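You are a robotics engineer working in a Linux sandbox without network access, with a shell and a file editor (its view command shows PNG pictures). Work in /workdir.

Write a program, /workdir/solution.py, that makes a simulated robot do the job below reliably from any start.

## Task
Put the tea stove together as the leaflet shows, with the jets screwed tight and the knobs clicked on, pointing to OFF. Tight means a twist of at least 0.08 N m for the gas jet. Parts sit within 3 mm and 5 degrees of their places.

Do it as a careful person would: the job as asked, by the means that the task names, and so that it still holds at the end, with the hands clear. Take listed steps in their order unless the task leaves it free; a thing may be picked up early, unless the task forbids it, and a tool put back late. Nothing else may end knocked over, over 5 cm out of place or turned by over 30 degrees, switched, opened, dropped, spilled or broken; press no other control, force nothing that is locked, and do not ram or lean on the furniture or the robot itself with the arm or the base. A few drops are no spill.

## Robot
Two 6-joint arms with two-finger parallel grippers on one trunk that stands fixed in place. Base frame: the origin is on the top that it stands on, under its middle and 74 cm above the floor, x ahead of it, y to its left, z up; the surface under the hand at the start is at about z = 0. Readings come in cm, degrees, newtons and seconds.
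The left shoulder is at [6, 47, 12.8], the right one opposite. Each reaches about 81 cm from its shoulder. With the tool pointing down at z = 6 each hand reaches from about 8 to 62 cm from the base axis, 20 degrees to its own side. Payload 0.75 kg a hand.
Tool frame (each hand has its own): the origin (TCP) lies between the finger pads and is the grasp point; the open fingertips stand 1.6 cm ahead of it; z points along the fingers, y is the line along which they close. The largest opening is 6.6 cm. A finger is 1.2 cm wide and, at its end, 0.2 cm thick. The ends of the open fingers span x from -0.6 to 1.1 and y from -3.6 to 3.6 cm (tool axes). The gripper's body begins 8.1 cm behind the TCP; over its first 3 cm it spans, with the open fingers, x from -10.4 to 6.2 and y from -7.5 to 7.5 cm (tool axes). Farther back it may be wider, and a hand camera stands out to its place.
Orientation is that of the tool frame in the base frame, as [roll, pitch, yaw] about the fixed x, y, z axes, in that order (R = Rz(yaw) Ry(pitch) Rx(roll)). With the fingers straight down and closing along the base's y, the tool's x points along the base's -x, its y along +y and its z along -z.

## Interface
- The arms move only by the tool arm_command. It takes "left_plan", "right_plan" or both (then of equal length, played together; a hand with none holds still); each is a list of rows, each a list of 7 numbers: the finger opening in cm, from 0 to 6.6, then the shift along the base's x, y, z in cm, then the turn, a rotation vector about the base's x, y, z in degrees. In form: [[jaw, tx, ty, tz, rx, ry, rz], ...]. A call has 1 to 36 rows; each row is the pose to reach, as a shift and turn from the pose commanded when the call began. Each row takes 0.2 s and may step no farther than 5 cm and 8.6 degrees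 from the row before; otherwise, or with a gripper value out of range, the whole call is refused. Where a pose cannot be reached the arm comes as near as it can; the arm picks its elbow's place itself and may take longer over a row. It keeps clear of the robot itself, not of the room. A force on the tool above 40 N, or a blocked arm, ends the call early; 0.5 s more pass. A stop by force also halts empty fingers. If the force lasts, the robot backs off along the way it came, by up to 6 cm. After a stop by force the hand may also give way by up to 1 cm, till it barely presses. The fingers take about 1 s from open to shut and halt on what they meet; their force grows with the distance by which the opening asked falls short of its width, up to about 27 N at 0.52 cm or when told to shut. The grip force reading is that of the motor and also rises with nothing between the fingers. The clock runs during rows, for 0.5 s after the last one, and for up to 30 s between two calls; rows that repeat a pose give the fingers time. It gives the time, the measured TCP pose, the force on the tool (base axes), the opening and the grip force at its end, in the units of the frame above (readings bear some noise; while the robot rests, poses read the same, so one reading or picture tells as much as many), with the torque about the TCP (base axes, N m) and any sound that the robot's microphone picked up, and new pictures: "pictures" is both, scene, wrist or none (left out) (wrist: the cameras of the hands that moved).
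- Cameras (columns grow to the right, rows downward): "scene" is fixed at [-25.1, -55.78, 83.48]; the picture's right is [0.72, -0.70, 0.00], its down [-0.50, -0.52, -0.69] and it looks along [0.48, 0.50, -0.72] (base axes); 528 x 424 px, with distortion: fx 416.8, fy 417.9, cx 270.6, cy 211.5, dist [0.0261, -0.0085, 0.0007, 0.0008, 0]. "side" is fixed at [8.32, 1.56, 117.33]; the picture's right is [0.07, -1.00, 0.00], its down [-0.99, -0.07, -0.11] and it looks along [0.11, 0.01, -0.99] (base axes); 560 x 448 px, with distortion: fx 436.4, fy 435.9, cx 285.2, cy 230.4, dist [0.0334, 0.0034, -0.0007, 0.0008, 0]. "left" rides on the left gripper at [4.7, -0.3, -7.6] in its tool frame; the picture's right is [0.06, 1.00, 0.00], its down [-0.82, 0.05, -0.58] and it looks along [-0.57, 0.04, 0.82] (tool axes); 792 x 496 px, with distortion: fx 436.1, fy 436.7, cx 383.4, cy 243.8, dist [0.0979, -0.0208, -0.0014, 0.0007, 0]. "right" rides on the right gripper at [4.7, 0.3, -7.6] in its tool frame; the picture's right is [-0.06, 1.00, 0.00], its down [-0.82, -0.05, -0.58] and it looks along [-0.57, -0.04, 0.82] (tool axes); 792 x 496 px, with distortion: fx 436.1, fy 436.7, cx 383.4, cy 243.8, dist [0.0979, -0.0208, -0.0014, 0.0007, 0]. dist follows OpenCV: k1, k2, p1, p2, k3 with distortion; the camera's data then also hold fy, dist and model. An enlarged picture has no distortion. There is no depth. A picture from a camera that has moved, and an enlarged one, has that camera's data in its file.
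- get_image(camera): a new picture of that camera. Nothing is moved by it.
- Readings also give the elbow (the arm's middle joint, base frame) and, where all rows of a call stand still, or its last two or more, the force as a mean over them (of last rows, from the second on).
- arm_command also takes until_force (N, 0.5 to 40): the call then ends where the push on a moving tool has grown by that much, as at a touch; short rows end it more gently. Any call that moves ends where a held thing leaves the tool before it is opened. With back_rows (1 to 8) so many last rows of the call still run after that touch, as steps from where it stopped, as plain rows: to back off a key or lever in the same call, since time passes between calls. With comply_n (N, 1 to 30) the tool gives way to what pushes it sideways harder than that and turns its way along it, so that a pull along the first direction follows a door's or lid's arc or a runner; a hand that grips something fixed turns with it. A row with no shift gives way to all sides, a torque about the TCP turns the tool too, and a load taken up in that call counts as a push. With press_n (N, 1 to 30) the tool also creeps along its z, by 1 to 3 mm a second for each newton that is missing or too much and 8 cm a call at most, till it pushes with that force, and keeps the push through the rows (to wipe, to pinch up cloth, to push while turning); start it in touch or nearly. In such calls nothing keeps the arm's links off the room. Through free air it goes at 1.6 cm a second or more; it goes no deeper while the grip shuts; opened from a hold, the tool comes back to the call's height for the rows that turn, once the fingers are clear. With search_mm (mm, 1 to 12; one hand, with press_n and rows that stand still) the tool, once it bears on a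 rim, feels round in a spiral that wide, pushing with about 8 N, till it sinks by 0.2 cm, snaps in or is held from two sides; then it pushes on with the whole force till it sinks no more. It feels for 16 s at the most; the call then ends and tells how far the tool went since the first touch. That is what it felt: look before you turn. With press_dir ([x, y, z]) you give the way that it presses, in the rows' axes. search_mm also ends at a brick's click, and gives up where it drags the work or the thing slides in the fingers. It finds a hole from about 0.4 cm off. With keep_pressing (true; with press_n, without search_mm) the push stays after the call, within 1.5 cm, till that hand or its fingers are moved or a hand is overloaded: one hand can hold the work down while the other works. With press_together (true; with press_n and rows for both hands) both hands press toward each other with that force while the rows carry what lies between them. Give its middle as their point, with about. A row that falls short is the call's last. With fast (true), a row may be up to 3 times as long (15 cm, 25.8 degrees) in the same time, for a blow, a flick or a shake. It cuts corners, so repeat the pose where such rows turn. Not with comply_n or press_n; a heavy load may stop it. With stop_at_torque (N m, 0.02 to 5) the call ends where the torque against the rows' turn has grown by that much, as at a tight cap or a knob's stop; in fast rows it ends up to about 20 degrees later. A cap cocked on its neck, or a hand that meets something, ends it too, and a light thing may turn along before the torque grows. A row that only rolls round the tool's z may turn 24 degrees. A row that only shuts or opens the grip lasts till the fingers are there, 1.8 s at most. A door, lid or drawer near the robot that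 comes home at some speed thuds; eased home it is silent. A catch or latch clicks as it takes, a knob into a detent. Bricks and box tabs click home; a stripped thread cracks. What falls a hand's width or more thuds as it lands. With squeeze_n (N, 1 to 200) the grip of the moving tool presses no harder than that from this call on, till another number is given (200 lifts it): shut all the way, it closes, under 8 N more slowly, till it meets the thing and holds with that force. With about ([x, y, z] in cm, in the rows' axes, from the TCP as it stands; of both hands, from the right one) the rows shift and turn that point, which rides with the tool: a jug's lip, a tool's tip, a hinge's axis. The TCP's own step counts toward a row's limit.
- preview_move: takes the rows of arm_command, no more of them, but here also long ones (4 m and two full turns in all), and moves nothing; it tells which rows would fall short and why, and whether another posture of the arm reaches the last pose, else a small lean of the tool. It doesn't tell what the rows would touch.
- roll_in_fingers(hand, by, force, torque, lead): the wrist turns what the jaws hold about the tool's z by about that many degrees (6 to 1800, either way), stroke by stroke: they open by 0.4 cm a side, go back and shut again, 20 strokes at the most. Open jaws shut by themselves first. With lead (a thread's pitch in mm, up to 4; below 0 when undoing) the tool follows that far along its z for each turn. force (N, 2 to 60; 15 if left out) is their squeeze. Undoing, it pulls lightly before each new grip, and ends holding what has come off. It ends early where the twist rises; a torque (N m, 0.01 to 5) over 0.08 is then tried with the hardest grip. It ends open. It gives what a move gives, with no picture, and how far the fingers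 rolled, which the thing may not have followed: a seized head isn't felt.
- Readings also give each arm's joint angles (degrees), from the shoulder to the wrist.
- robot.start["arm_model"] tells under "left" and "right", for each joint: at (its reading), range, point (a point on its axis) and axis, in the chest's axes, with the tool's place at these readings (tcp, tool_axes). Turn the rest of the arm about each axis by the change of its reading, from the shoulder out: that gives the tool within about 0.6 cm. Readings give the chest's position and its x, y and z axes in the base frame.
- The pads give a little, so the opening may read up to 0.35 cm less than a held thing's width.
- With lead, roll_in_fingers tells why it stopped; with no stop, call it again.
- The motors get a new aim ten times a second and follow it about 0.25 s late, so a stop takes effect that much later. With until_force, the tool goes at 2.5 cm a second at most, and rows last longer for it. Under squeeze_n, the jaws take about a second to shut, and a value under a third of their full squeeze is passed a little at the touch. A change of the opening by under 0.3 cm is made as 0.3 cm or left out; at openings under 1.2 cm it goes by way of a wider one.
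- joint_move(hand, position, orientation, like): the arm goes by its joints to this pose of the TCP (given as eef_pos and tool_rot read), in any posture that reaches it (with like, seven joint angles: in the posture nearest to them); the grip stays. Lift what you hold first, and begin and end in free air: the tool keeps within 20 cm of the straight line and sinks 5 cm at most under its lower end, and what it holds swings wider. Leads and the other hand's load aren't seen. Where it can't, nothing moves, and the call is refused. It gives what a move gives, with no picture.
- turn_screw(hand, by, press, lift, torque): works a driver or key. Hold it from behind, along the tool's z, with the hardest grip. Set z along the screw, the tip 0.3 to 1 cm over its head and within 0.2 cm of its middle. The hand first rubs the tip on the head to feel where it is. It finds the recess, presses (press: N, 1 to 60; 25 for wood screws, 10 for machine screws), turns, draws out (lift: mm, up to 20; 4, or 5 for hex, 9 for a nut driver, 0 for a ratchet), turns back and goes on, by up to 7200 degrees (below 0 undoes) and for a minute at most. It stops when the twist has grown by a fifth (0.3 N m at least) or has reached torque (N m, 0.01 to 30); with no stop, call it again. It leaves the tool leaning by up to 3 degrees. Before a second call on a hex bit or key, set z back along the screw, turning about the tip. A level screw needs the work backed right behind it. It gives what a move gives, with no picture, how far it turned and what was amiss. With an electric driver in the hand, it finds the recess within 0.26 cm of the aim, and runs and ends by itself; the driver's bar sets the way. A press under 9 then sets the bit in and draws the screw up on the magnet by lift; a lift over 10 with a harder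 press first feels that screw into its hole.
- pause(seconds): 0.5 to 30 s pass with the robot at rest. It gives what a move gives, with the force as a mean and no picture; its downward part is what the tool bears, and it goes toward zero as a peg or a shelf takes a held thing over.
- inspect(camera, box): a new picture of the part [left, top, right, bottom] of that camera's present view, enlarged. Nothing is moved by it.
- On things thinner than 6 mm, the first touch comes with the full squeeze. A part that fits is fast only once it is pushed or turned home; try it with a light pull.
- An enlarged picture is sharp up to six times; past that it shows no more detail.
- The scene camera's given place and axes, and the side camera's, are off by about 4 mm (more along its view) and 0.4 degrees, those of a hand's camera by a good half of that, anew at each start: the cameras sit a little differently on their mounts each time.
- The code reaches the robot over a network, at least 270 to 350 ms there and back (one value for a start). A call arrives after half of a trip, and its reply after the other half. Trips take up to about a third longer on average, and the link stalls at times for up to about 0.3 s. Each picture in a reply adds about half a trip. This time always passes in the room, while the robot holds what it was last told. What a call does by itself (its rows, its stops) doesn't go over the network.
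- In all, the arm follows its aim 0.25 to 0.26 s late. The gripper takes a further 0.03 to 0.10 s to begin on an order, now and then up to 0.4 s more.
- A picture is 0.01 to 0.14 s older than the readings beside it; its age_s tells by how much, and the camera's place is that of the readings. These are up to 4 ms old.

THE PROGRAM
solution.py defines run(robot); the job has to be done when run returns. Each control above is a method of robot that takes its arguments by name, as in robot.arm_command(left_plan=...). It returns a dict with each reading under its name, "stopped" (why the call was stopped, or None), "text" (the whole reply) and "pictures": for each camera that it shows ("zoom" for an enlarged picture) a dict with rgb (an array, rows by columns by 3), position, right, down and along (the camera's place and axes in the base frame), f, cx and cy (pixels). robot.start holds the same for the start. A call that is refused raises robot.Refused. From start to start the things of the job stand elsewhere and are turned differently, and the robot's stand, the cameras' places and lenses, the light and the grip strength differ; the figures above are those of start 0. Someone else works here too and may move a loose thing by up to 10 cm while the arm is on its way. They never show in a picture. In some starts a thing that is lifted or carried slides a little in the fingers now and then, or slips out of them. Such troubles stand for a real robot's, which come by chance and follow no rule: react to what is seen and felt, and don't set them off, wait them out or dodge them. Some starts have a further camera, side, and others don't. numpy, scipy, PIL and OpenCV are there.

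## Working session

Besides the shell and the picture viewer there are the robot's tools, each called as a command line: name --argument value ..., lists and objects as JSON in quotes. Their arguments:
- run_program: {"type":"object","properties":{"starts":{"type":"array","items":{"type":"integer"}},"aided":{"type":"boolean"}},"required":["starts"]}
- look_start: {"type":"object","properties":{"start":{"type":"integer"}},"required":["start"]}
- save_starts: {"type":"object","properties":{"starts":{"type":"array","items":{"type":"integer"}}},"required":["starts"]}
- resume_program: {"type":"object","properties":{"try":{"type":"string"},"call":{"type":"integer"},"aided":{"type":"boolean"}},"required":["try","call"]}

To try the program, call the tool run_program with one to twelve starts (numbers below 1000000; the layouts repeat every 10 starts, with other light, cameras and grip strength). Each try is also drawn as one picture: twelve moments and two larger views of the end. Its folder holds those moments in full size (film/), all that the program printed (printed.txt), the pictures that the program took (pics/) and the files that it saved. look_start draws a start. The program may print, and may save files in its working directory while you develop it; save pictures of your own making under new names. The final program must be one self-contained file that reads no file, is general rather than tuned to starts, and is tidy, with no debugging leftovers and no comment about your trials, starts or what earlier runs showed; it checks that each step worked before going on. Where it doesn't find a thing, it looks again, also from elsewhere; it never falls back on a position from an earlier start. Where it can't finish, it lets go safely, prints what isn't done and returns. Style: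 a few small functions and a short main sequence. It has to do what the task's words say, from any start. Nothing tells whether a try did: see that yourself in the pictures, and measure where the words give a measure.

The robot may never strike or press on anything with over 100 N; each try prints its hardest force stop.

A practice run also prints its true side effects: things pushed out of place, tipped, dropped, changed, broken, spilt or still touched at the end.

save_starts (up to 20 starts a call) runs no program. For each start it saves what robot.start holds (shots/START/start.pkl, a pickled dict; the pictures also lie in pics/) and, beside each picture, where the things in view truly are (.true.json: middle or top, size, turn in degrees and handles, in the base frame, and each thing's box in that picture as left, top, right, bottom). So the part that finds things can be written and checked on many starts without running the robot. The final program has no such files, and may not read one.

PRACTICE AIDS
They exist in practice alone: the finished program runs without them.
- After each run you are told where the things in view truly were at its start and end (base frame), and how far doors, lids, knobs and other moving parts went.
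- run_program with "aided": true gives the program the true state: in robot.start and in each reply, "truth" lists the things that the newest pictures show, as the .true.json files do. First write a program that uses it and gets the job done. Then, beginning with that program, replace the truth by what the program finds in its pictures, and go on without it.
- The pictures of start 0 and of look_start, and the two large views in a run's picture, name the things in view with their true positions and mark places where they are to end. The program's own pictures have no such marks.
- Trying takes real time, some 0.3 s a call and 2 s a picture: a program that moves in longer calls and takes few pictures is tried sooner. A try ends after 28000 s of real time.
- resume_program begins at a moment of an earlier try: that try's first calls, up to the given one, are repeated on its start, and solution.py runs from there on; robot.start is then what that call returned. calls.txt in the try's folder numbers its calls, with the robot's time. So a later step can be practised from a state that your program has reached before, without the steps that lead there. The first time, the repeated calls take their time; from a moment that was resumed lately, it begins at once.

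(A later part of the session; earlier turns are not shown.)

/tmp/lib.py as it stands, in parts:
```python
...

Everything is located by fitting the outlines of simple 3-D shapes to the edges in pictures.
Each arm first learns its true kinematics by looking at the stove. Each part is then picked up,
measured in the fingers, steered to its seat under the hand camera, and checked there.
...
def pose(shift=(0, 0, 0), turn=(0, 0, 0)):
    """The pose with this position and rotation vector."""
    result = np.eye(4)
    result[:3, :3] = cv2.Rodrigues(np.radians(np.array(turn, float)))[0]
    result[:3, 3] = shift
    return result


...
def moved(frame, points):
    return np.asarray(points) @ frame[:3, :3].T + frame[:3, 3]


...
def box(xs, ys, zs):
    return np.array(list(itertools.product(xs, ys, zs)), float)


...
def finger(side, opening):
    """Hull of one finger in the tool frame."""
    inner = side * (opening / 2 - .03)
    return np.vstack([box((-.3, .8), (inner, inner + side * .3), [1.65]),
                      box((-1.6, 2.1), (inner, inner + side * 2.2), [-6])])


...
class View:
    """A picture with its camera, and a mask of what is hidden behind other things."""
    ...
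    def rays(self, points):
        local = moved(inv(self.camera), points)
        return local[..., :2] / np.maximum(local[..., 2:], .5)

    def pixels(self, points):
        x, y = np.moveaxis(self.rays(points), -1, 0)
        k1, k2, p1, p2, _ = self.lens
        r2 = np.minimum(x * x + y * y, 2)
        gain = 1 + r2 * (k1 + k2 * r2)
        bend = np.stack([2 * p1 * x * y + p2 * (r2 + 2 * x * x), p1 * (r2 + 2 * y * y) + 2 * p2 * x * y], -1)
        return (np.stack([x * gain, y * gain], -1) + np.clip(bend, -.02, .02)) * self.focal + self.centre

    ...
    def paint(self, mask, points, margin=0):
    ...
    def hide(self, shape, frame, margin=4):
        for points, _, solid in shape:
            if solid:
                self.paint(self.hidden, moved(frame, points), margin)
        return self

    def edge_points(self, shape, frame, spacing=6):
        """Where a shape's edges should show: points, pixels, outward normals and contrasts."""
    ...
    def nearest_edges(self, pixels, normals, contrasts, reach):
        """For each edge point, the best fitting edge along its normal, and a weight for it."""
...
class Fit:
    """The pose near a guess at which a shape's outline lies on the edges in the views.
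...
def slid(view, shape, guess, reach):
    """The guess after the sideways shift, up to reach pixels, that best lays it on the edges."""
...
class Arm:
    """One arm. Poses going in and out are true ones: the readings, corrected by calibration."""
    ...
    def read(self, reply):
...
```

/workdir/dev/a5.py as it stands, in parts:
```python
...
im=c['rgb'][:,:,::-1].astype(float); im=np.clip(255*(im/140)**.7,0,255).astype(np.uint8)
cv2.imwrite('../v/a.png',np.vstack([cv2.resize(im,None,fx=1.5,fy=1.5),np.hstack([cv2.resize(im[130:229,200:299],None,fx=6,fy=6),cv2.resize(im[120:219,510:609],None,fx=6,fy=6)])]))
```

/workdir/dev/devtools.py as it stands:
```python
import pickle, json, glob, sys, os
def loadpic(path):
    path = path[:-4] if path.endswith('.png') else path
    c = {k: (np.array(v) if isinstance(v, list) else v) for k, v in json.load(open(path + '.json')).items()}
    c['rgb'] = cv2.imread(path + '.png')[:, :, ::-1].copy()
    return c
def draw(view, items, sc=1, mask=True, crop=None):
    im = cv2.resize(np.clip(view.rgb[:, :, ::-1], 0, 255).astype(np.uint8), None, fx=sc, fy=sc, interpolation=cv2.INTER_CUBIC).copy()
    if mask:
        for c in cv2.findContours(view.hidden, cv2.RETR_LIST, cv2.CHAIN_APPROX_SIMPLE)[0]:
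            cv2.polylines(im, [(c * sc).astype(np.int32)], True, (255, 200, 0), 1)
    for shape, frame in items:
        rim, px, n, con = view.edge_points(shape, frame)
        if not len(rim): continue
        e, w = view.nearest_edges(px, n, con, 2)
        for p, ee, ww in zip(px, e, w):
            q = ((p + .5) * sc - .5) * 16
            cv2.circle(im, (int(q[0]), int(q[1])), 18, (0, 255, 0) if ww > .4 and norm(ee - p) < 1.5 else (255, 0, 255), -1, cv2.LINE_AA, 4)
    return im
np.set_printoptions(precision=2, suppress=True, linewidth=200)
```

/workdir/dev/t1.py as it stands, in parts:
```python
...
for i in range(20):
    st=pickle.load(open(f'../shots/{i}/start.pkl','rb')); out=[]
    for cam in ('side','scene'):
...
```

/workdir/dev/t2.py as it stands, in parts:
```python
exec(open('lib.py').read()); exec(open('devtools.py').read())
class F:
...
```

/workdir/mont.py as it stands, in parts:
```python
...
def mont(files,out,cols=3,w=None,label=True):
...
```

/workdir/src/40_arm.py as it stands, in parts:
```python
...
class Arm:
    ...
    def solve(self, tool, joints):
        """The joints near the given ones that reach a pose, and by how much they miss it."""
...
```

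run_program --starts '[3]' --aided true

```text
start 3: the program ran to its end; ended at 263 s after 107 calls; force stops 0; side effects: none; picture: runs/007_start3/film.png
truly, at the start (base frame, cm): pan support middle [45.4, 23.5, 3.3], turned 144.0 degrees; mixer cup middle [34.3, 39.3, 1.5], turned -64.0 degrees; large flame crown middle [17.4, -29.8, 1.0], turned 76.0 degrees; large burner cap middle [23.6, 6.2, 0.9], turned 91.0 degrees; pan support middle [52.8, -35.9, 3.3], turned -175.0 degrees; mixer cup middle [32.8, -31.8, 1.5], turned -91.0 degrees; small flame crown middle [21.5, 31.3, 1.0], turned 81.0 degrees; small burner cap middle [24.0, -46.1, 0.9], turned -157.0 degrees; spill pan middle [17.2, -9.6, 1.3], turned 93.0 degrees; gas jet middle [19.4, 18.0, 0.8], turned 147.0 degrees; gas knob middle [59.6, 2.8, 1.3], turned 53.0 degrees; gas jet middle [27.1, -14.2, 0.8], turned 94.0 degrees; gas knob middle [20.2, -19.8, 1.3], turned 19.0 degrees
truly, at the end (base frame, cm): pan support middle [45.4, 23.5, 3.3], turned 144.0 degrees; mixer cup middle [34.3, 39.3, 1.5], turned -64.0 degrees; large flame crown middle [17.4, -29.8, 1.0], turned 76.0 degrees; large burner cap middle [23.6, 6.2, 0.9], turned 91.0 degrees; pan support middle [52.8, -35.9, 3.3], turned -175.0 degrees; mixer cup middle [32.8, -31.8, 1.5], turned -91.0 degrees; small flame crown middle [21.5, 31.3, 1.0], turned 81.0 degrees; small burner cap middle [24.0, -46.1, 0.9], turned -157.0 degrees; spill pan middle [17.2, -9.6, 1.3], turned 93.0 degrees; gas jet middle [19.4, 18.0, 0.8], turned 147.0 degrees; gas knob middle [59.6, 2.8, 1.3], turned 53.0 degrees; gas jet middle [27.1, -14.2, 0.8], turned 94.0 degrees; gas knob middle [20.2, -19.8, 1.3],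 turned 19.0 degrees
left q0.96 n391 before [-2.32  0.42 -0.65 -1.55  4.88  1.37] after [-0.01 -0.   -0.    0.   -0.01 -0.  ]
left q0.98 n372 before [ 0.24  0.27  0.09 -0.05 -0.31 -0.05] after [ 0.01 -0.03 -0.01  0.04  0.02  0.01]
left q0.99 n339 before [-0.01 -0.08 -0.07  0.03  0.89 -0.06] after [-0.02  0.03 -0.18 -0.17 -0.2  -0.08]
left q0.88 n415 before [-0.18 -0.08 -0.18 -0.3   0.23  0.07] after [ 0.01 -0.03  0.08  0.09 -0.03 -0.04]
left q0.95 n449 before [ 0.16 -0.    0.15  0.25 -0.28  0.3 ] after [ 0.01  0.03 -0.05 -0.06  0.01 -0.03]
left q0.86 n376 before [-0.08  0.04  0.02 -0.19 -0.16 -0.04] after [ 0.11 -0.07  0.06  0.11  0.17  0.04]
left q0.94 n335 before [ 0.06 -0.06  0.06 -0.11 -0.08 -0.12] after [-0.03 -0.02 -0.    0.06  0.03  0.07]
left q0.91 n488 before [ 0.04  0.   -0.02 -0.06 -0.21  0.08] after [ 0.04 -0.01  0.03  0.04  0.16 -0.06]
[ 1.37  0.43 -0.3  -4.74 -1.84 -2.23 -0.04  0.02 -0.5   0.04  0.22  0.17 -0.29 -0.61 -0.08  0.43 -0.29  0.09]
52 play [0.22 1.73 0.94 0.52 0.26 0.41] [0.28 1.92 1.07 0.31 0.51 0.57]
38 play [0.21 1.44 1.23 0.11 0.57 0.42] [0.24 1.13 0.81 0.41 0.18 0.14]
22 play [0.12 0.87 1.17 0.43 0.37 0.17] [0.02 0.73 0.84 0.62 0.3  0.01]
right q0.95 n373 before [ 1.07 -0.77  0.09 -0.26 -1.65 -7.58] after [ 0.02 -0.    0.01 -0.    0.03  0.  ]
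right q0.90 n397 before [0.29 0.08 0.02 0.05 0.33 0.08] after [-0.07 -0.01  0.01  0.   -0.12 -0.04]
right q0.99 n332 before [-0.19 -0.19  0.08 -0.21  0.28 -0.22] after [ 0.03 -0.04 -0.1   0.08 -0.11  0.08]
right q0.96 n396 before [ 0.1   0.24  0.07  0.12 -0.    0.01] after [-0.01 -0.   -0.   -0.02  0.   -0.  ]
right q0.95 n351 before [ 0.07  0.09 -0.01  0.08 -0.01  0.03] after [-0.02 -0.    0.03 -0.01  0.01 -0.05]
right q0.89 n458 before [ 0.03 -0.   -0.01 -0.01 -0.25 -0.11] after [ 0.1  -0.01  0.02  0.01  0.2   0.08]
right q0.99 n445 before [-0.05  0.02  0.01 -0.03  0.14 -0.04] after [ 0.   -0.02 -0.02  0.02 -0.06  0.01]
right q0.98 n431 before [-0.03  0.01 -0.01 -0.03  0.15 -0.03] after [-0.02 -0.01 -0.01  0.02 -0.12  0.03]
[-0.62  0.06  0.07  1.11  0.65 -7.52 -0.04  0.13  0.35 -0.07  0.13  0.06  0.41 -0.27  0.18 -0.03 -0.11  0.26]
52 play [0.18 1.73 1.   0.51 0.46 0.09] [0.   2.12 1.46 0.84 0.69 0.31]
38 play [ 0.12  1.21  0.94  0.46  0.51 -0.04] [ 0.18  1.5   1.35  0.69  0.79 -0.16]
22 play [-0.24  1.23  1.3   0.93  0.61 -0.54] [ 0.18  0.74  1.3   0.57  0.75 -0.12]
```

```bash
cd /workdir/dev; cat > t3.py <<'E'
exec(open('lib.py').read()); exec(open('devtools.py').read())
sys.path.insert(0,'..'); from mont import mont
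def fing(g,w):
    ps=[]
    for s in (1,-1):
        i=s*(w/2+g['gap'])
        ps.append((np.vstack([box((g['x0'],g['x1']),(i,i+s*g['t']),[g['z']]), box((g['x0']-g['s0']*4,g['x1']+g['s1']*4),(i,i+s*(g['t']+g['st']*4)),[g['z']-4])]),'dark',True))
    return ps
g=dict(gap=0.,x0=-.25,x1=.75,t=.2,z=1.6,s0=.17,s1=.17,st=.25)
items=[]
for i in range(20):
    class F: start=pickle.load(open(f'../shots/{i}/start.pkl','rb'))
    for n in ('left','right'):
        a=Arm(F,n); v=View(F.start['pictures'][n],a.mount); items.append([v,a.opening,np.eye(4),n,i])
def cut(v,w):
    v.hidden[:]=0
    # keep only near the tips
    m=np.ones_like(v.hidden)
    for s in (1,-1):
        mm=np.zeros_like(m); v.paint(mm,box((-2,2),(s*(w/2-.6),s*(w/2+1.5)),(2.3,-1.2))); m[mm>0]=0
    v.hidden=m
for it in items: cut(it[0],it[1])
for rnd in range(5):
    for it in items:
        v,w,T=it[:3]; sh=fing(g,w)
        if rnd==0: T=slid(v,sh,T,30)
        f=Fit([v],sh,T,(.3,.3,.3,1e-4,1e-4,1e-4) if rnd else (.3,.3,.3,1e-4,1e-4,1e-4),(12,8,5,3,2) if rnd<2 else (4,3,2),v.camera); it[2]=f.pose; it.append(f.quality)
    # geometry: least squares on signed distances
    def res(x):
        gg=dict(zip(free,x)); gg={**g,**gg}; out=[]
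        for (v,w,T,*_),(e,wt) in zip(items,E):
            best=[]
            for pts,_,_ in fing(gg,w):
                r=v.rays(moved(T,pts)).astype(np.float32); h=cv2.convexHull(r*1000)
                best.append([cv2.pointPolygonTest(h,(float(a),float(b)),True) for a,b in e*1000])
            out.append(np.max(best,0)*.436*wt)
        return np.concatenate(out)
    E=[]
    for v,w,T,*_ in items:
        rim,px,n,c=v.edge_points(fing(g,w),T,14); e,wt=v.nearest_edges(px,n,c,8 if rnd<2 else 3)
        K=np.array([[v.focal[0],0,v.centre[0]],[0,v.focal[1],v.centre[1]],[0,0,1]])
        E.append((cv2.undistortPoints(e.reshape(-1,1,2),K,v.lens).reshape(-1,2),wt))
    free=['x0','t','s0','s1']
    r=least_squares(res,[g[k] for k in free],loss='soft_l1',diff_step=1e-2); g.update(zip(free,r.x))
    D=np.array([it[2][:3,3] for it in items])
    print({k:round(float(x),3) for k,x in g.items()},'q',np.mean([it[-1] for it in items]).round(2),'mean',D.mean(0),'sd',D.std(0))
print(np.c_[D,[it[-1] for it in items]][:8])
mont([draw(it[0],[(fing(g,it[1]),it[2])]) for it in items[6:8]],'../v/a.png',2)
d=pickle.load(open('../runs/007_start3/log.pkl','rb'))
for n in ('left','right'):
    l=[l for l in d['log'] if l['arm']==n][-1]; e=l['errors']; M=l['mount']@pose(e[6:9],e[9:12])
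    it=[i for i in items if i[3]==n and i[4]==3][0]
    print(n,'kinematic',M[:3,3],'fingers',(inv(it[2])@it[0].camera)[:3,3],'given',l['mount'][:3,3])
E
python3 t3.py
```

```text
{'gap': 0.0, 'x0': -0.246, 'x1': 0.75, 't': 0.246, 'z': 1.6, 's0': 0.172, 's1': 0.18, 'st': 0.25} q 0.54 mean [ 0.15 -0.01  0.03] sd [0.17 0.15 0.15]
{'gap': 0.0, 'x0': -0.248, 'x1': 0.75, 't': 0.232, 'z': 1.6, 's0': 0.171, 's1': 0.214, 'st': 0.25} q 0.57 mean [ 0.14 -0.01 -0.02] sd [0.17 0.15 0.17]
{'gap': 0.0, 'x0': -0.249, 'x1': 0.75, 't': 0.184, 'z': 1.6, 's0': 0.17, 's1': 0.233, 'st': 0.25} q 0.63 mean [ 0.14 -0.01 -0.03] sd [0.17 0.16 0.17]
{'gap': 0.0, 'x0': -0.25, 'x1': 0.75, 't': 0.126, 'z': 1.6, 's0': 0.17, 's1': 0.246, 'st': 0.25} q 0.72 mean [ 0.14 -0.01 -0.03] sd [0.17 0.16 0.18]
{'gap': 0.0, 'x0': -0.252, 'x1': 0.75, 't': 0.113, 'z': 1.6, 's0': 0.17, 's1': 0.249, 'st': 0.25} q 0.78 mean [ 0.14 -0.01 -0.03] sd [0.17 0.16 0.18]
[[ 0.38 -0.01 -0.12  0.79]
 [ 0.    0.35  0.03  0.93]
 [ 0.13 -0.    0.18  0.85]
 [ 0.11 -0.13  0.06  0.92]
 [ 0.03  0.03  0.08  0.83]
 [ 0.16 -0.15 -0.09  0.89]
 [-0.24 -0.01  0.04  0.5 ]
 [ 0.36  0.06 -0.41  0.45]]
left kinematic [ 5.04 -0.36 -7.98] fingers [ 5.01 -0.29 -7.61] given [ 4.77 -0.3  -7.56]
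right kinematic [ 4.42  0.2  -7.38] fingers [ 4.36  0.2  -7.18] given [ 4.72  0.26 -7.59]
```

View /workdir/v/a.png

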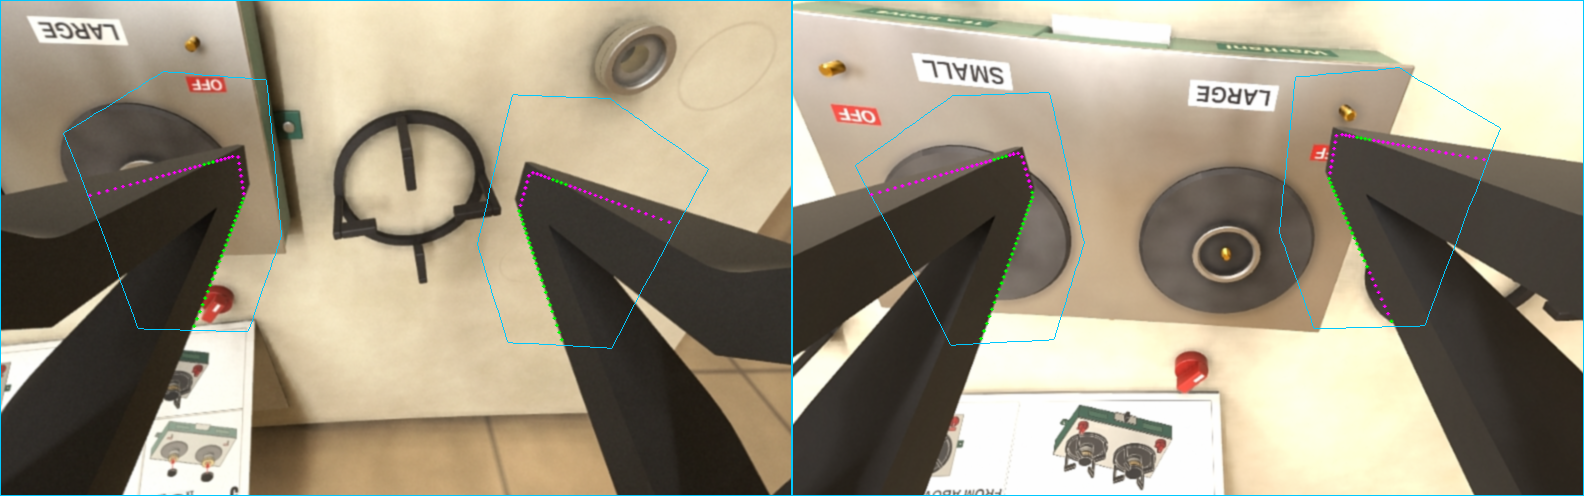

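```bash
cd /workdir/dev; cat > ba.py <<'E'
def bundle(items, make, g, free, spread, rounds=(8,6,4,3,3,2,2), gprior=10, verbose=True):
    """items: list of [views, pose, pivot]; make(g,item_index)->shape"""
    g=dict(g)
    for reach in rounds:
        A=np.eye(len(free))*gprior; b=np.zeros(len(free)); keep=[]; qs=[]
        for n,it in enumerate(items):
            views,T,pivot=it[:3]; pivot=T if pivot is None else pivot
            sh=make(g,n); shs=[make({**g,k:g[k]+1e-3},n) for k in free]
            R=[];W=[];Jp=[];Jg=[]
            for v in views:
                z=max(1,v.focal[0]/900)
                rim,px,nn,con=v.edge_points(sh,T)
                if not len(rim): continue
                e,w=v.nearest_edges(px,nn,con,int(reach*z)); r=((px-e)*nn).sum(1); loc=moved(inv(T),rim)
                # express each rim point on its two nearest-fitting vertices
                V=np.vstack([p[0] for p in sh]); ids=[]; off=0; segs=[]
                for p,_,_ in sh:
                    o=cv2.convexHull(v.rays(moved(T,p)).astype(np.float32),returnPoints=False)[:,0]+off; segs.append(np.c_[o,np.roll(o,-1)]); off+=len(p)
                segs=np.vstack(segs); a=V[segs[:,0]]; d=V[segs[:,1]]-a
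                t=np.clip(((loc[:,None]-a)*d).sum(2)/((d*d).sum(1)+1e-12),0,1); k=norm(a+d*t[...,None]-loc[:,None],axis=2).argmin(1); t=t[np.arange(len(k)),k][:,None]
                def at(s,TT):
                    VV=np.vstack([p[0] for p in s]); P=VV[segs[k,0]]*(1-t)+VV[segs[k,1]]*t
                    return ((v.pixels(moved(TT,P))-e)*nn).sum(1)
                r=at(sh,T); sg=max(.7,reach/3)*z
                R.append(r); W.append(w/(1+(r/sg)**2)**2/sg**2); qs.append((w*(abs(r)<1.5*z)).mean())
                Jg.append(np.array([at(s,T)-r for s in shs]).T*1e3)
                Jp.append(np.array([at(sh,pivot@pose(1e-3*x[:3],1e-3*x[3:])@inv(pivot)@T)-r for x in np.eye(6)]).T*1e3)
            r=np.concatenate(R);w=np.concatenate(W);Jp=np.vstack(Jp);Jg=np.vstack(Jg)
            U=inv(Jp.T@(Jp*w[:,None])+np.diag(1/np.array(spread,float)**2)); X=Jg.T@(Jp*w[:,None]); bp=Jp.T@(w*r)
            A+=Jg.T@(Jg*w[:,None])-X@U@X.T; b+=Jg.T@(w*r)-X@U@bp; keep.append((U,X,bp,pivot))
        dg=-np.linalg.solve(A,b)
        for k,d in zip(free,dg): g[k]+=d
        for it,(U,X,bp,pivot) in zip(items,keep):
            x=-U@(bp+X.T@dg); it[1]=pivot@pose(x[:3],x[3:])@inv(pivot)@it[1]
    if verbose: print({k:round(float(x),3) for k,x in g.items()},'q %.2f'%np.mean(qs))
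    return g
E
python3 - <<'E'
s=open('t3.py').read()
a=s.index('for rnd in range(5)'); b=s.index('mont([draw')
s=s[:a]+'''exec(open('ba.py').read())
g.update(t=.2,s1=.2,st=.4,x0=-.1,x1=.9)
for rnd in range(3):
    its=[]
    for it in items:
        v,w=it[:2]; sh=fing(g,w); f=Fit([v],sh,slid(v,sh,np.eye(4),30),(.3,.3,.3,.3,.3,.3),(12,8,5,3,2),v.camera); its.append([[v],f.pose,v.camera])
    g=bundle(its,lambda g,n:fing(g,items[n][1]),g,['x0','t','s0','st'],(.3,.3,.3,.1,.1,.1))
    for it,j in zip(items,its): it[2]=j[1]
    D=np.array([moved(it[2],(.3,0,1.6))-(.3,0,1.6) for it in items]); print(D.mean(0),D.std(0))
'''+s[b:]
open('t3.py','w').write(s)
E
python3 t3.py
```

```text
{'gap': 0.0, 'x0': -0.103, 'x1': 0.9, 't': 0.169, 'z': 1.6, 's0': 0.174, 's1': 0.2, 'st': 0.417} q 0.88
[ 0.01 -0.02 -0.07] [0.17 0.15 0.15]
{'gap': 0.0, 'x0': -0.103, 'x1': 0.9, 't': 0.166, 'z': 1.6, 's0': 0.174, 's1': 0.2, 'st': 0.42} q 0.88
[ 0.01 -0.02 -0.07] [0.17 0.15 0.15]
{'gap': 0.0, 'x0': -0.103, 'x1': 0.9, 't': 0.165, 'z': 1.6, 's0': 0.173, 's1': 0.2, 'st': 0.423} q 0.88
[ 0.02 -0.02 -0.07] [0.17 0.15 0.15]
left kinematic [ 5.04 -0.36 -7.98] fingers [ 4.71 -0.08 -7.23] given [ 4.77 -0.3  -7.56]
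right kinematic [ 4.42  0.2  -7.38] fingers [ 4.44  0.16 -7.44] given [ 4.72  0.26 -7.59]
```

View /workdir/v/a.png

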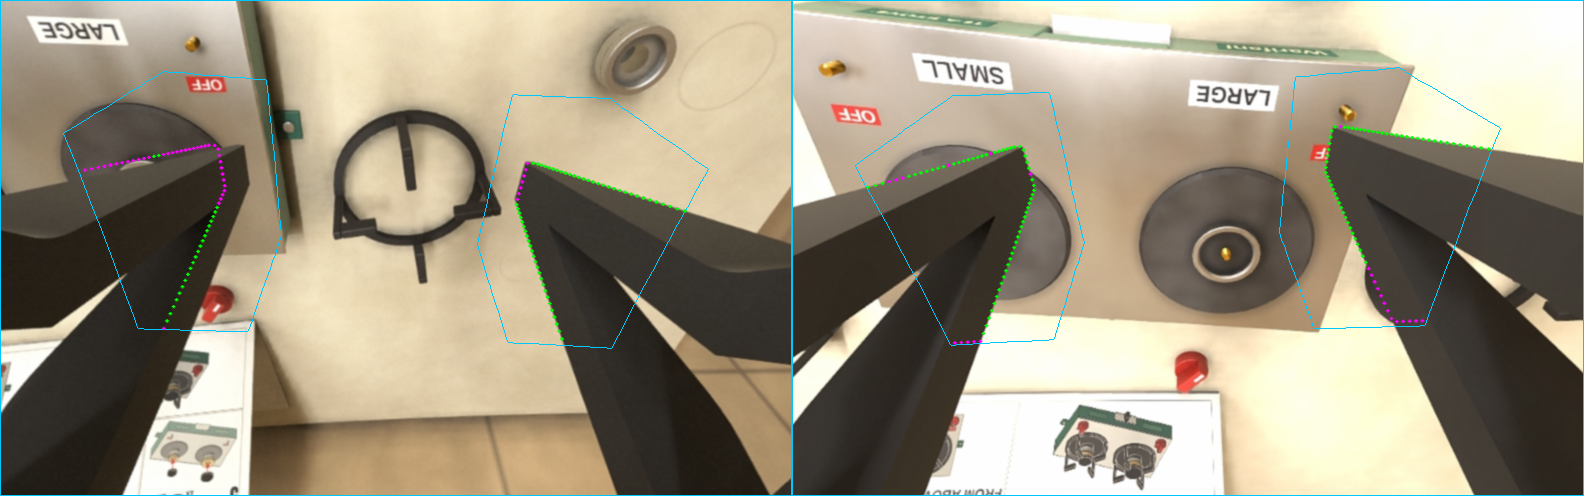

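```bash
cd /workdir/dev; cat > t4.py <<'E'
exec(open('lib.py').read()); exec(open('devtools.py').read())
sys.path.insert(0,'..'); from mont import mont
d=pickle.load(open('../runs/007_start3/log.pkl','rb')); ims=[]
for l in d['log']:
    if l['tag']=='survey' and l['r']['pictures']:
        v=View(l['r']['pictures'][l['arm']],l['camera']).hide([(finger(s,6.6),'',True) for s in (1,-1)],l['tool'],8)
        im=draw(v,[])
        for t in d['start']['truth']:
            p=v.pixels(np.array(t['centre'],float)); 
            if (abs(p)<2000).all(): cv2.drawMarker(im,tuple(p.astype(int).tolist()),(0,255,0),0,12,1)
        ims.append(im)
mont(ims,'../v/a.png',4,480)
E
python3 t4.py
```

```text
(no output)
```

View /workdir/v/a.png

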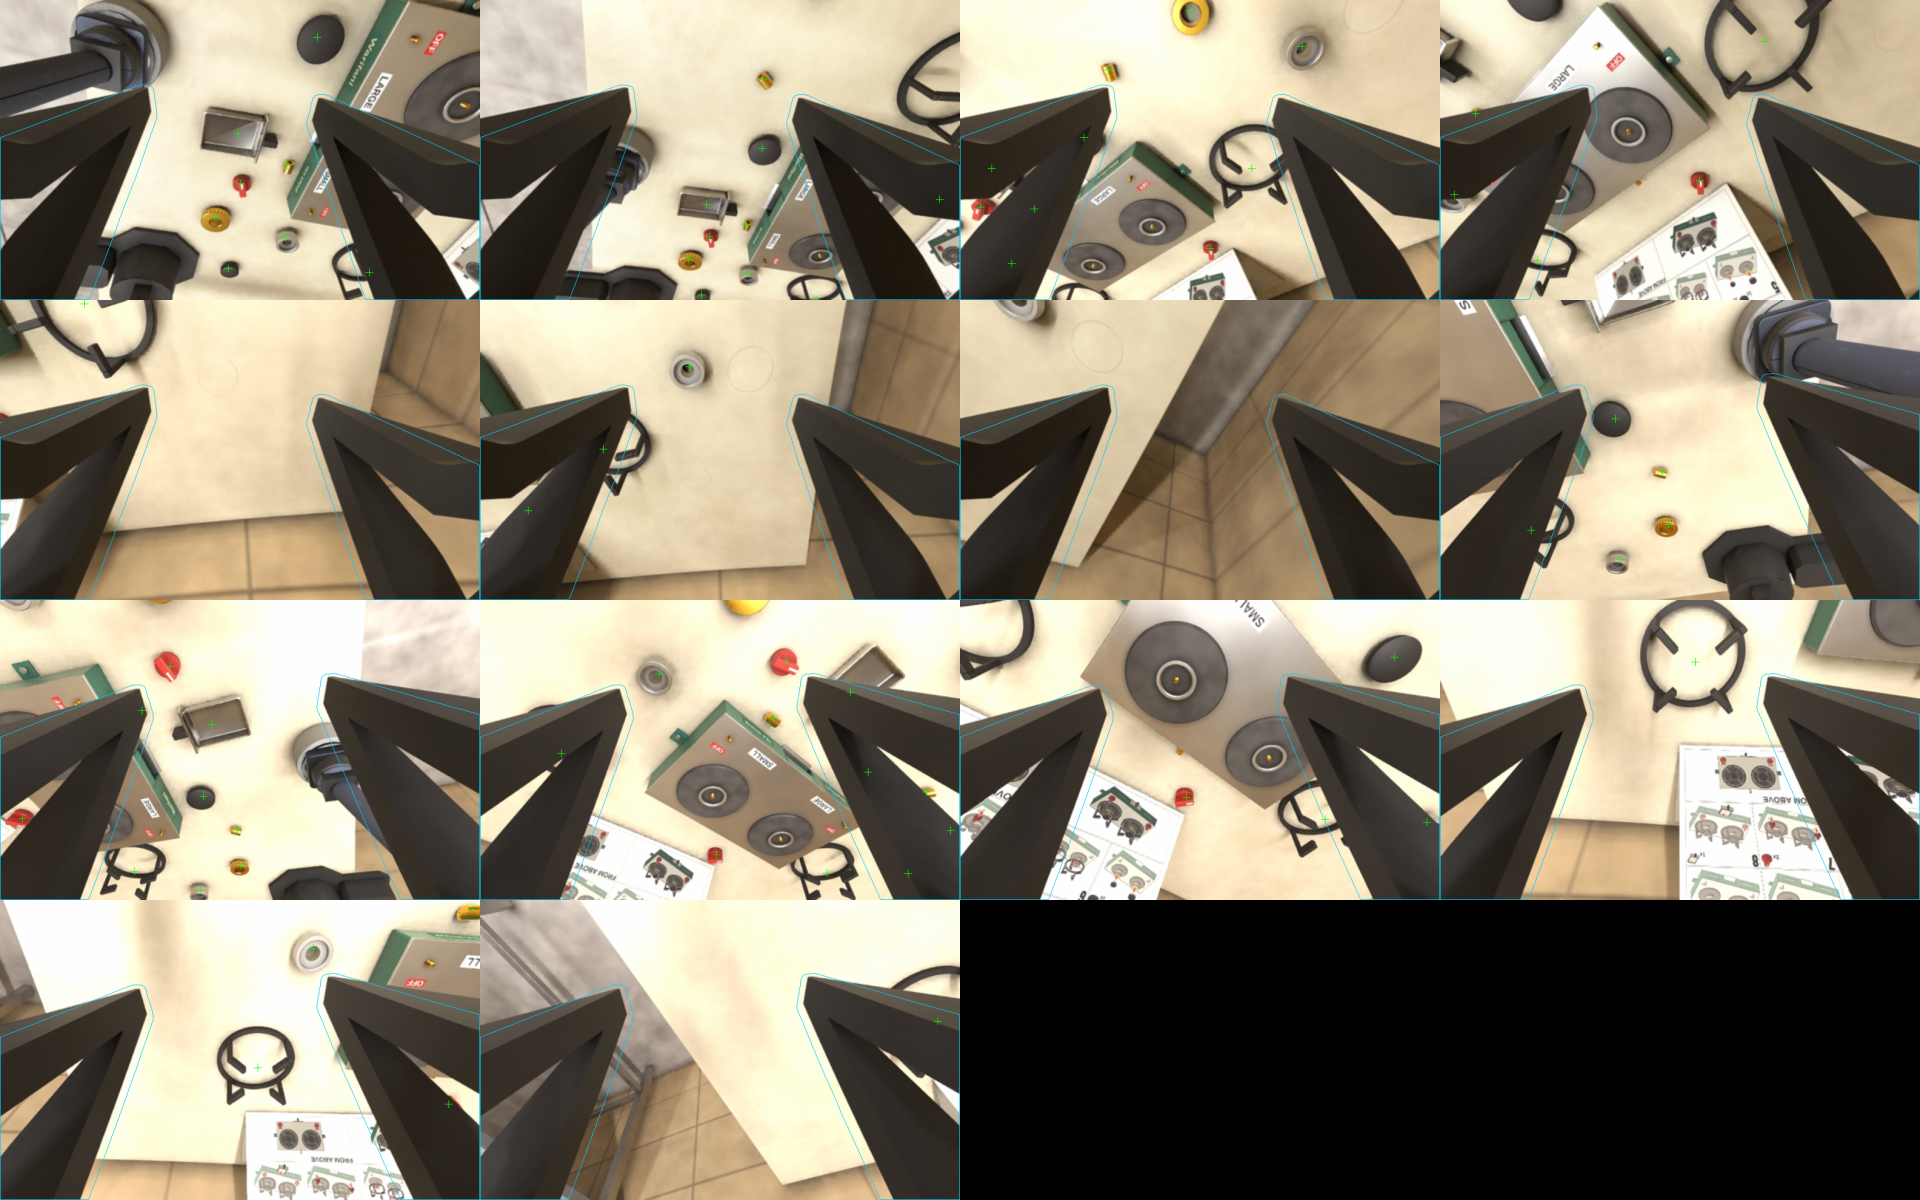

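```bash
cd /workdir && ls -la . src dev runs && cat build.sh && cat src/10_geometry.py src/20_shapes.py
```

```text
.:
total 80
drwxr-xr-x 10 agent agent  4096 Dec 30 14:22 .
drwxr-xr-x 22 root  root   4096 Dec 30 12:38 ..
drwxr-xr-x  2 agent agent  4096 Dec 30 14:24 __pycache__
-rwxr-xr-x  1 agent agent   263 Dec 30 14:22 build.sh
drwxr-xr-x  2 agent agent  4096 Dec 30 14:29 dev
-rw-r--r--  1 agent agent   752 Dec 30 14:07 mont.py
drwxr-xr-x  2 agent agent  4096 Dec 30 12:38 pics
drwxr-xr-x  8 agent agent  4096 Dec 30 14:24 runs
drwxr-xr-x 22 agent agent  4096 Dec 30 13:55 shots
-rw-r--r--  1 agent agent 28717 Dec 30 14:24 solution.py
drwxr-xr-x  2 agent agent  4096 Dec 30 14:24 src
drwxr-xr-x  3 agent agent  4096 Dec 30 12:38 start0
drwxr-xr-x  2 agent agent  4096 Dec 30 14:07 v

dev:
total 34796
drwxr-xr-x  2 agent agent     4096 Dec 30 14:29 .
drwxr-xr-x 10 agent agent     4096 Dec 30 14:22 ..
-rw-r--r--  1 agent agent     6669 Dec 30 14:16 a1.pkl
-rw-r--r--  1 agent agent      830 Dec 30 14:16 a1.py
-rw-r--r--  1 agent agent     7299 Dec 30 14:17 a2.pkl
-rw-r--r--  1 agent agent     2552 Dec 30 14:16 a2.py
-rw-r--r--  1 agent agent 35495273 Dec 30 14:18 a3.pkl
-rw-r--r--  1 agent agent      926 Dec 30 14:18 a3.py
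-rw-r--r--  1 agent agent     1483 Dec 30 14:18 a4.py
-rw-r--r--  1 agent agent      899 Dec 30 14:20 a5.py
-rw-r--r--  1 agent agent     2450 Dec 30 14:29 ba.py
-rw-r--r--  1 agent agent     1773 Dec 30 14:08 base0.py
-rw-r--r--  1 agent agent     1038 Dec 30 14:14 cam0.py
-rw-r--r--  1 agent agent     1135 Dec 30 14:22 devtools.py
-rw-r--r--  1 agent agent      986 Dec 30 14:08 e1.py
-rw-r--r--  1 agent agent      745 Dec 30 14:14 e2.py
-rw-r--r--  1 agent agent     1311 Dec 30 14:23 e3.py
-rw-r--r--  1 agent agent     7338 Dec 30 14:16 fit0.py
-rw-r--r--  1 agent agent      681 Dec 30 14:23 hooks0.py
-rw-r--r--  1 agent agent     1236 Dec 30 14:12 kin0.py
-rw-r--r--  1 agent agent    25590 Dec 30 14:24 lib.py
-rw-r--r--  1 agent agent      431 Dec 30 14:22 t1.py
-rw-r--r--  1 agent agent      574 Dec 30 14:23 t2.py
-rw-r--r--  1 agent agent     1836 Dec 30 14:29 t3.py
-rw-r--r--  1 agent agent      626 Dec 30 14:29 t4.py

runs:
total 32
drwxr-xr-x  8 agent agent 4096 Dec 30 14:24 .
drwxr-xr-x 10 agent agent 4096 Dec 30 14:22 ..
drwxr-xr-x  4 agent agent 4096 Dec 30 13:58 002_start0
drwxr-xr-x  4 agent agent 4096 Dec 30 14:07 003_start1
drwxr-xr-x  4 agent agent 4096 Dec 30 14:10 004_start0
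drwxr-xr-x  4 agent agent 4096 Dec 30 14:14 005_start0
drwxr-xr-x  4 agent agent 4096 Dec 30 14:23 006_start3
drwxr-xr-x  4 agent agent 4096 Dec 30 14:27 007_start3

src:
total 44
drwxr-xr-x  2 agent agent  4096 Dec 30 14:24 .
drwxr-xr-x 10 agent agent  4096 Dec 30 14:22 ..
-rw-r--r--  1 agent agent  2509 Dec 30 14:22 10_geometry.py
-rw-r--r--  1 agent agent  1635 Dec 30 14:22 20_shapes.py
-rw-r--r--  1 agent agent 11026 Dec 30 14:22 30_vision.py
-rw-r--r--  1 agent agent  9079 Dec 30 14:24 40_arm.py
-rw-r--r--  1 agent agent  1341 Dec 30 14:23 50_calib.py
#!/bin/bash
# usage: build.sh [dev files...]
cd /workdir; cat src/[1-8]*.py > /tmp/lib.py; cp /tmp/lib.py dev/lib.py
if [ $# -eq 0 ]; then cat /tmp/lib.py src/90_main.py > solution.py; else cat /tmp/lib.py "$@" > solution.py; fi
python3 -m py_compile solution.py
"""Put the tea stove together, step by step as its leaflet shows.

Everything is located by fitting the outlines of simple 3-D shapes to the edges in pictures.
Each arm first learns its true kinematics by looking at the stove. Each part is then picked up,
measured in the fingers, steered to its seat under the hand camera, and checked there.
Lengths are in cm and angles in degrees; a pose is a 4 x 4 matrix in the base frame.
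"""
import itertools

import cv2
import numpy as np
from numpy.linalg import inv, norm
from scipy.optimize import least_squares
from scipy.spatial.transform import Rotation


class Trouble(Exception):
    """A step did not work."""


# ---------------------------------------------------------------- geometry

def pose(shift=(0, 0, 0), turn=(0, 0, 0)):
    """The pose with this position and rotation vector."""
    result = np.eye(4)
    result[:3, :3] = cv2.Rodrigues(np.radians(np.array(turn, float)))[0]
    result[:3, 3] = shift
    return result


def flat(x, y, z=0.0, yaw=0.0):
    return pose((x, y, z), (0, 0, yaw))


def moved(frame, points):
    return np.asarray(points) @ frame[:3, :3].T + frame[:3, 3]


def turn_of(frame):
    return Rotation.from_matrix(frame[:3, :3]).as_rotvec(degrees=True)


def gap(start, goal):
    """Shift and turn, in base axes, that lead from one pose to another."""
    return np.r_[goal[:3, 3] - start[:3, 3], turn_of(goal @ inv(start))]


def shifted(frame, step):
    """The pose after a shift and a turn about its own origin, both in base axes."""
    result = pose(turn=step[3:] if len(step) > 3 else (0, 0, 0)) @ frame
    result[:3, 3] = frame[:3, 3] + step[:3]
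    return result


def heading(vector):
    return np.degrees(np.arctan2(vector[1], vector[0]))


def tilt_of(frame):
    return np.degrees(np.arccos(np.clip(frame[2, 2], -1, 1)))


def wrapped(angle, period=360):
    return (angle + period / 2) % period - period / 2


def hand_pose(place, yaw, lean=0.0):
    """Fingers down, with the camera looking towards yaw; lean swings the fingers that way too."""
    return flat(*place, yaw) @ pose(turn=(0, 180 - lean, 0))


def box(xs, ys, zs):
    return np.array(list(itertools.product(xs, ys, zs)), float)


def lathe(*profile, at=(0, 0), sides=48):
    """Points of a solid of revolution, from (radius, height) pairs."""
    a = np.linspace(0, 2 * np.pi, sides, endpoint=False)
    return np.vstack([np.c_[at[0] + r * np.cos(a), at[1] + r * np.sin(a), np.full(sides, z)]
                      for r, z in profile])


# ---------------------------------------------------------------- shapes
# A shape is a list of convex pieces (points, contrast, solid). Contrast names what the inside
# has more of than the outside. Solid pieces merge into one outline; the others are markings.

CONTRASTS = {"dark": (-.33, -.33, -.33), "light": (.33, .33, .33), "red": (1, -1, 0),
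             "brass": (.7, .3, -1), "any": (0, 0, 0)}
TOP = 5.2
BURNERS = {"large": (2.4, 8.5), "small": (2.4, -8.5)}
SPINDLES = {"large": (-7.6, 14), "small": (-7.6, -14)}


def stove_shape():
    pieces = [(box((-10.04, 10.04), (-17.06, 17.06), (TOP - .22, TOP - .03)), "any", False)]
    for size, side in (("large", 1), ("small", -1)):
        burner, spindle = BURNERS[size], SPINDLES[size]
        pieces += [
            (lathe((6.12, TOP), (6.12, TOP + .2), (5.83, TOP + .52), at=burner), "dark", False),
            (lathe((2.35, TOP + 1.03), at=burner), "light", False),
            (lathe((.29, TOP + .52), (.29, TOP + 1.12), (.17, TOP + 1.32), at=burner, sides=16), "brass", False),
            (lathe((.28, TOP), (.28, TOP + 1.1), (.18, TOP + 1.2), at=spindle, sides=16), "brass", False),
            (box((-5.5, -4.5), (12.8 * side, 15.2 * side), [TOP + .02]), "red", False),
            (box((-8.7, -7.3), (5 * side, 10 * side), [TOP + .02]), "light", False)]
    return pieces


STOVE = stove_shape()


def finger(side, opening):
    """Hull of one finger in the tool frame."""
    inner = side * (opening / 2 - .03)
    return np.vstack([box((-.3, .8), (inner, inner + side * .3), [1.65]),
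                      box((-1.6, 2.1), (inner, inner + side * 2.2), [-6])])
```

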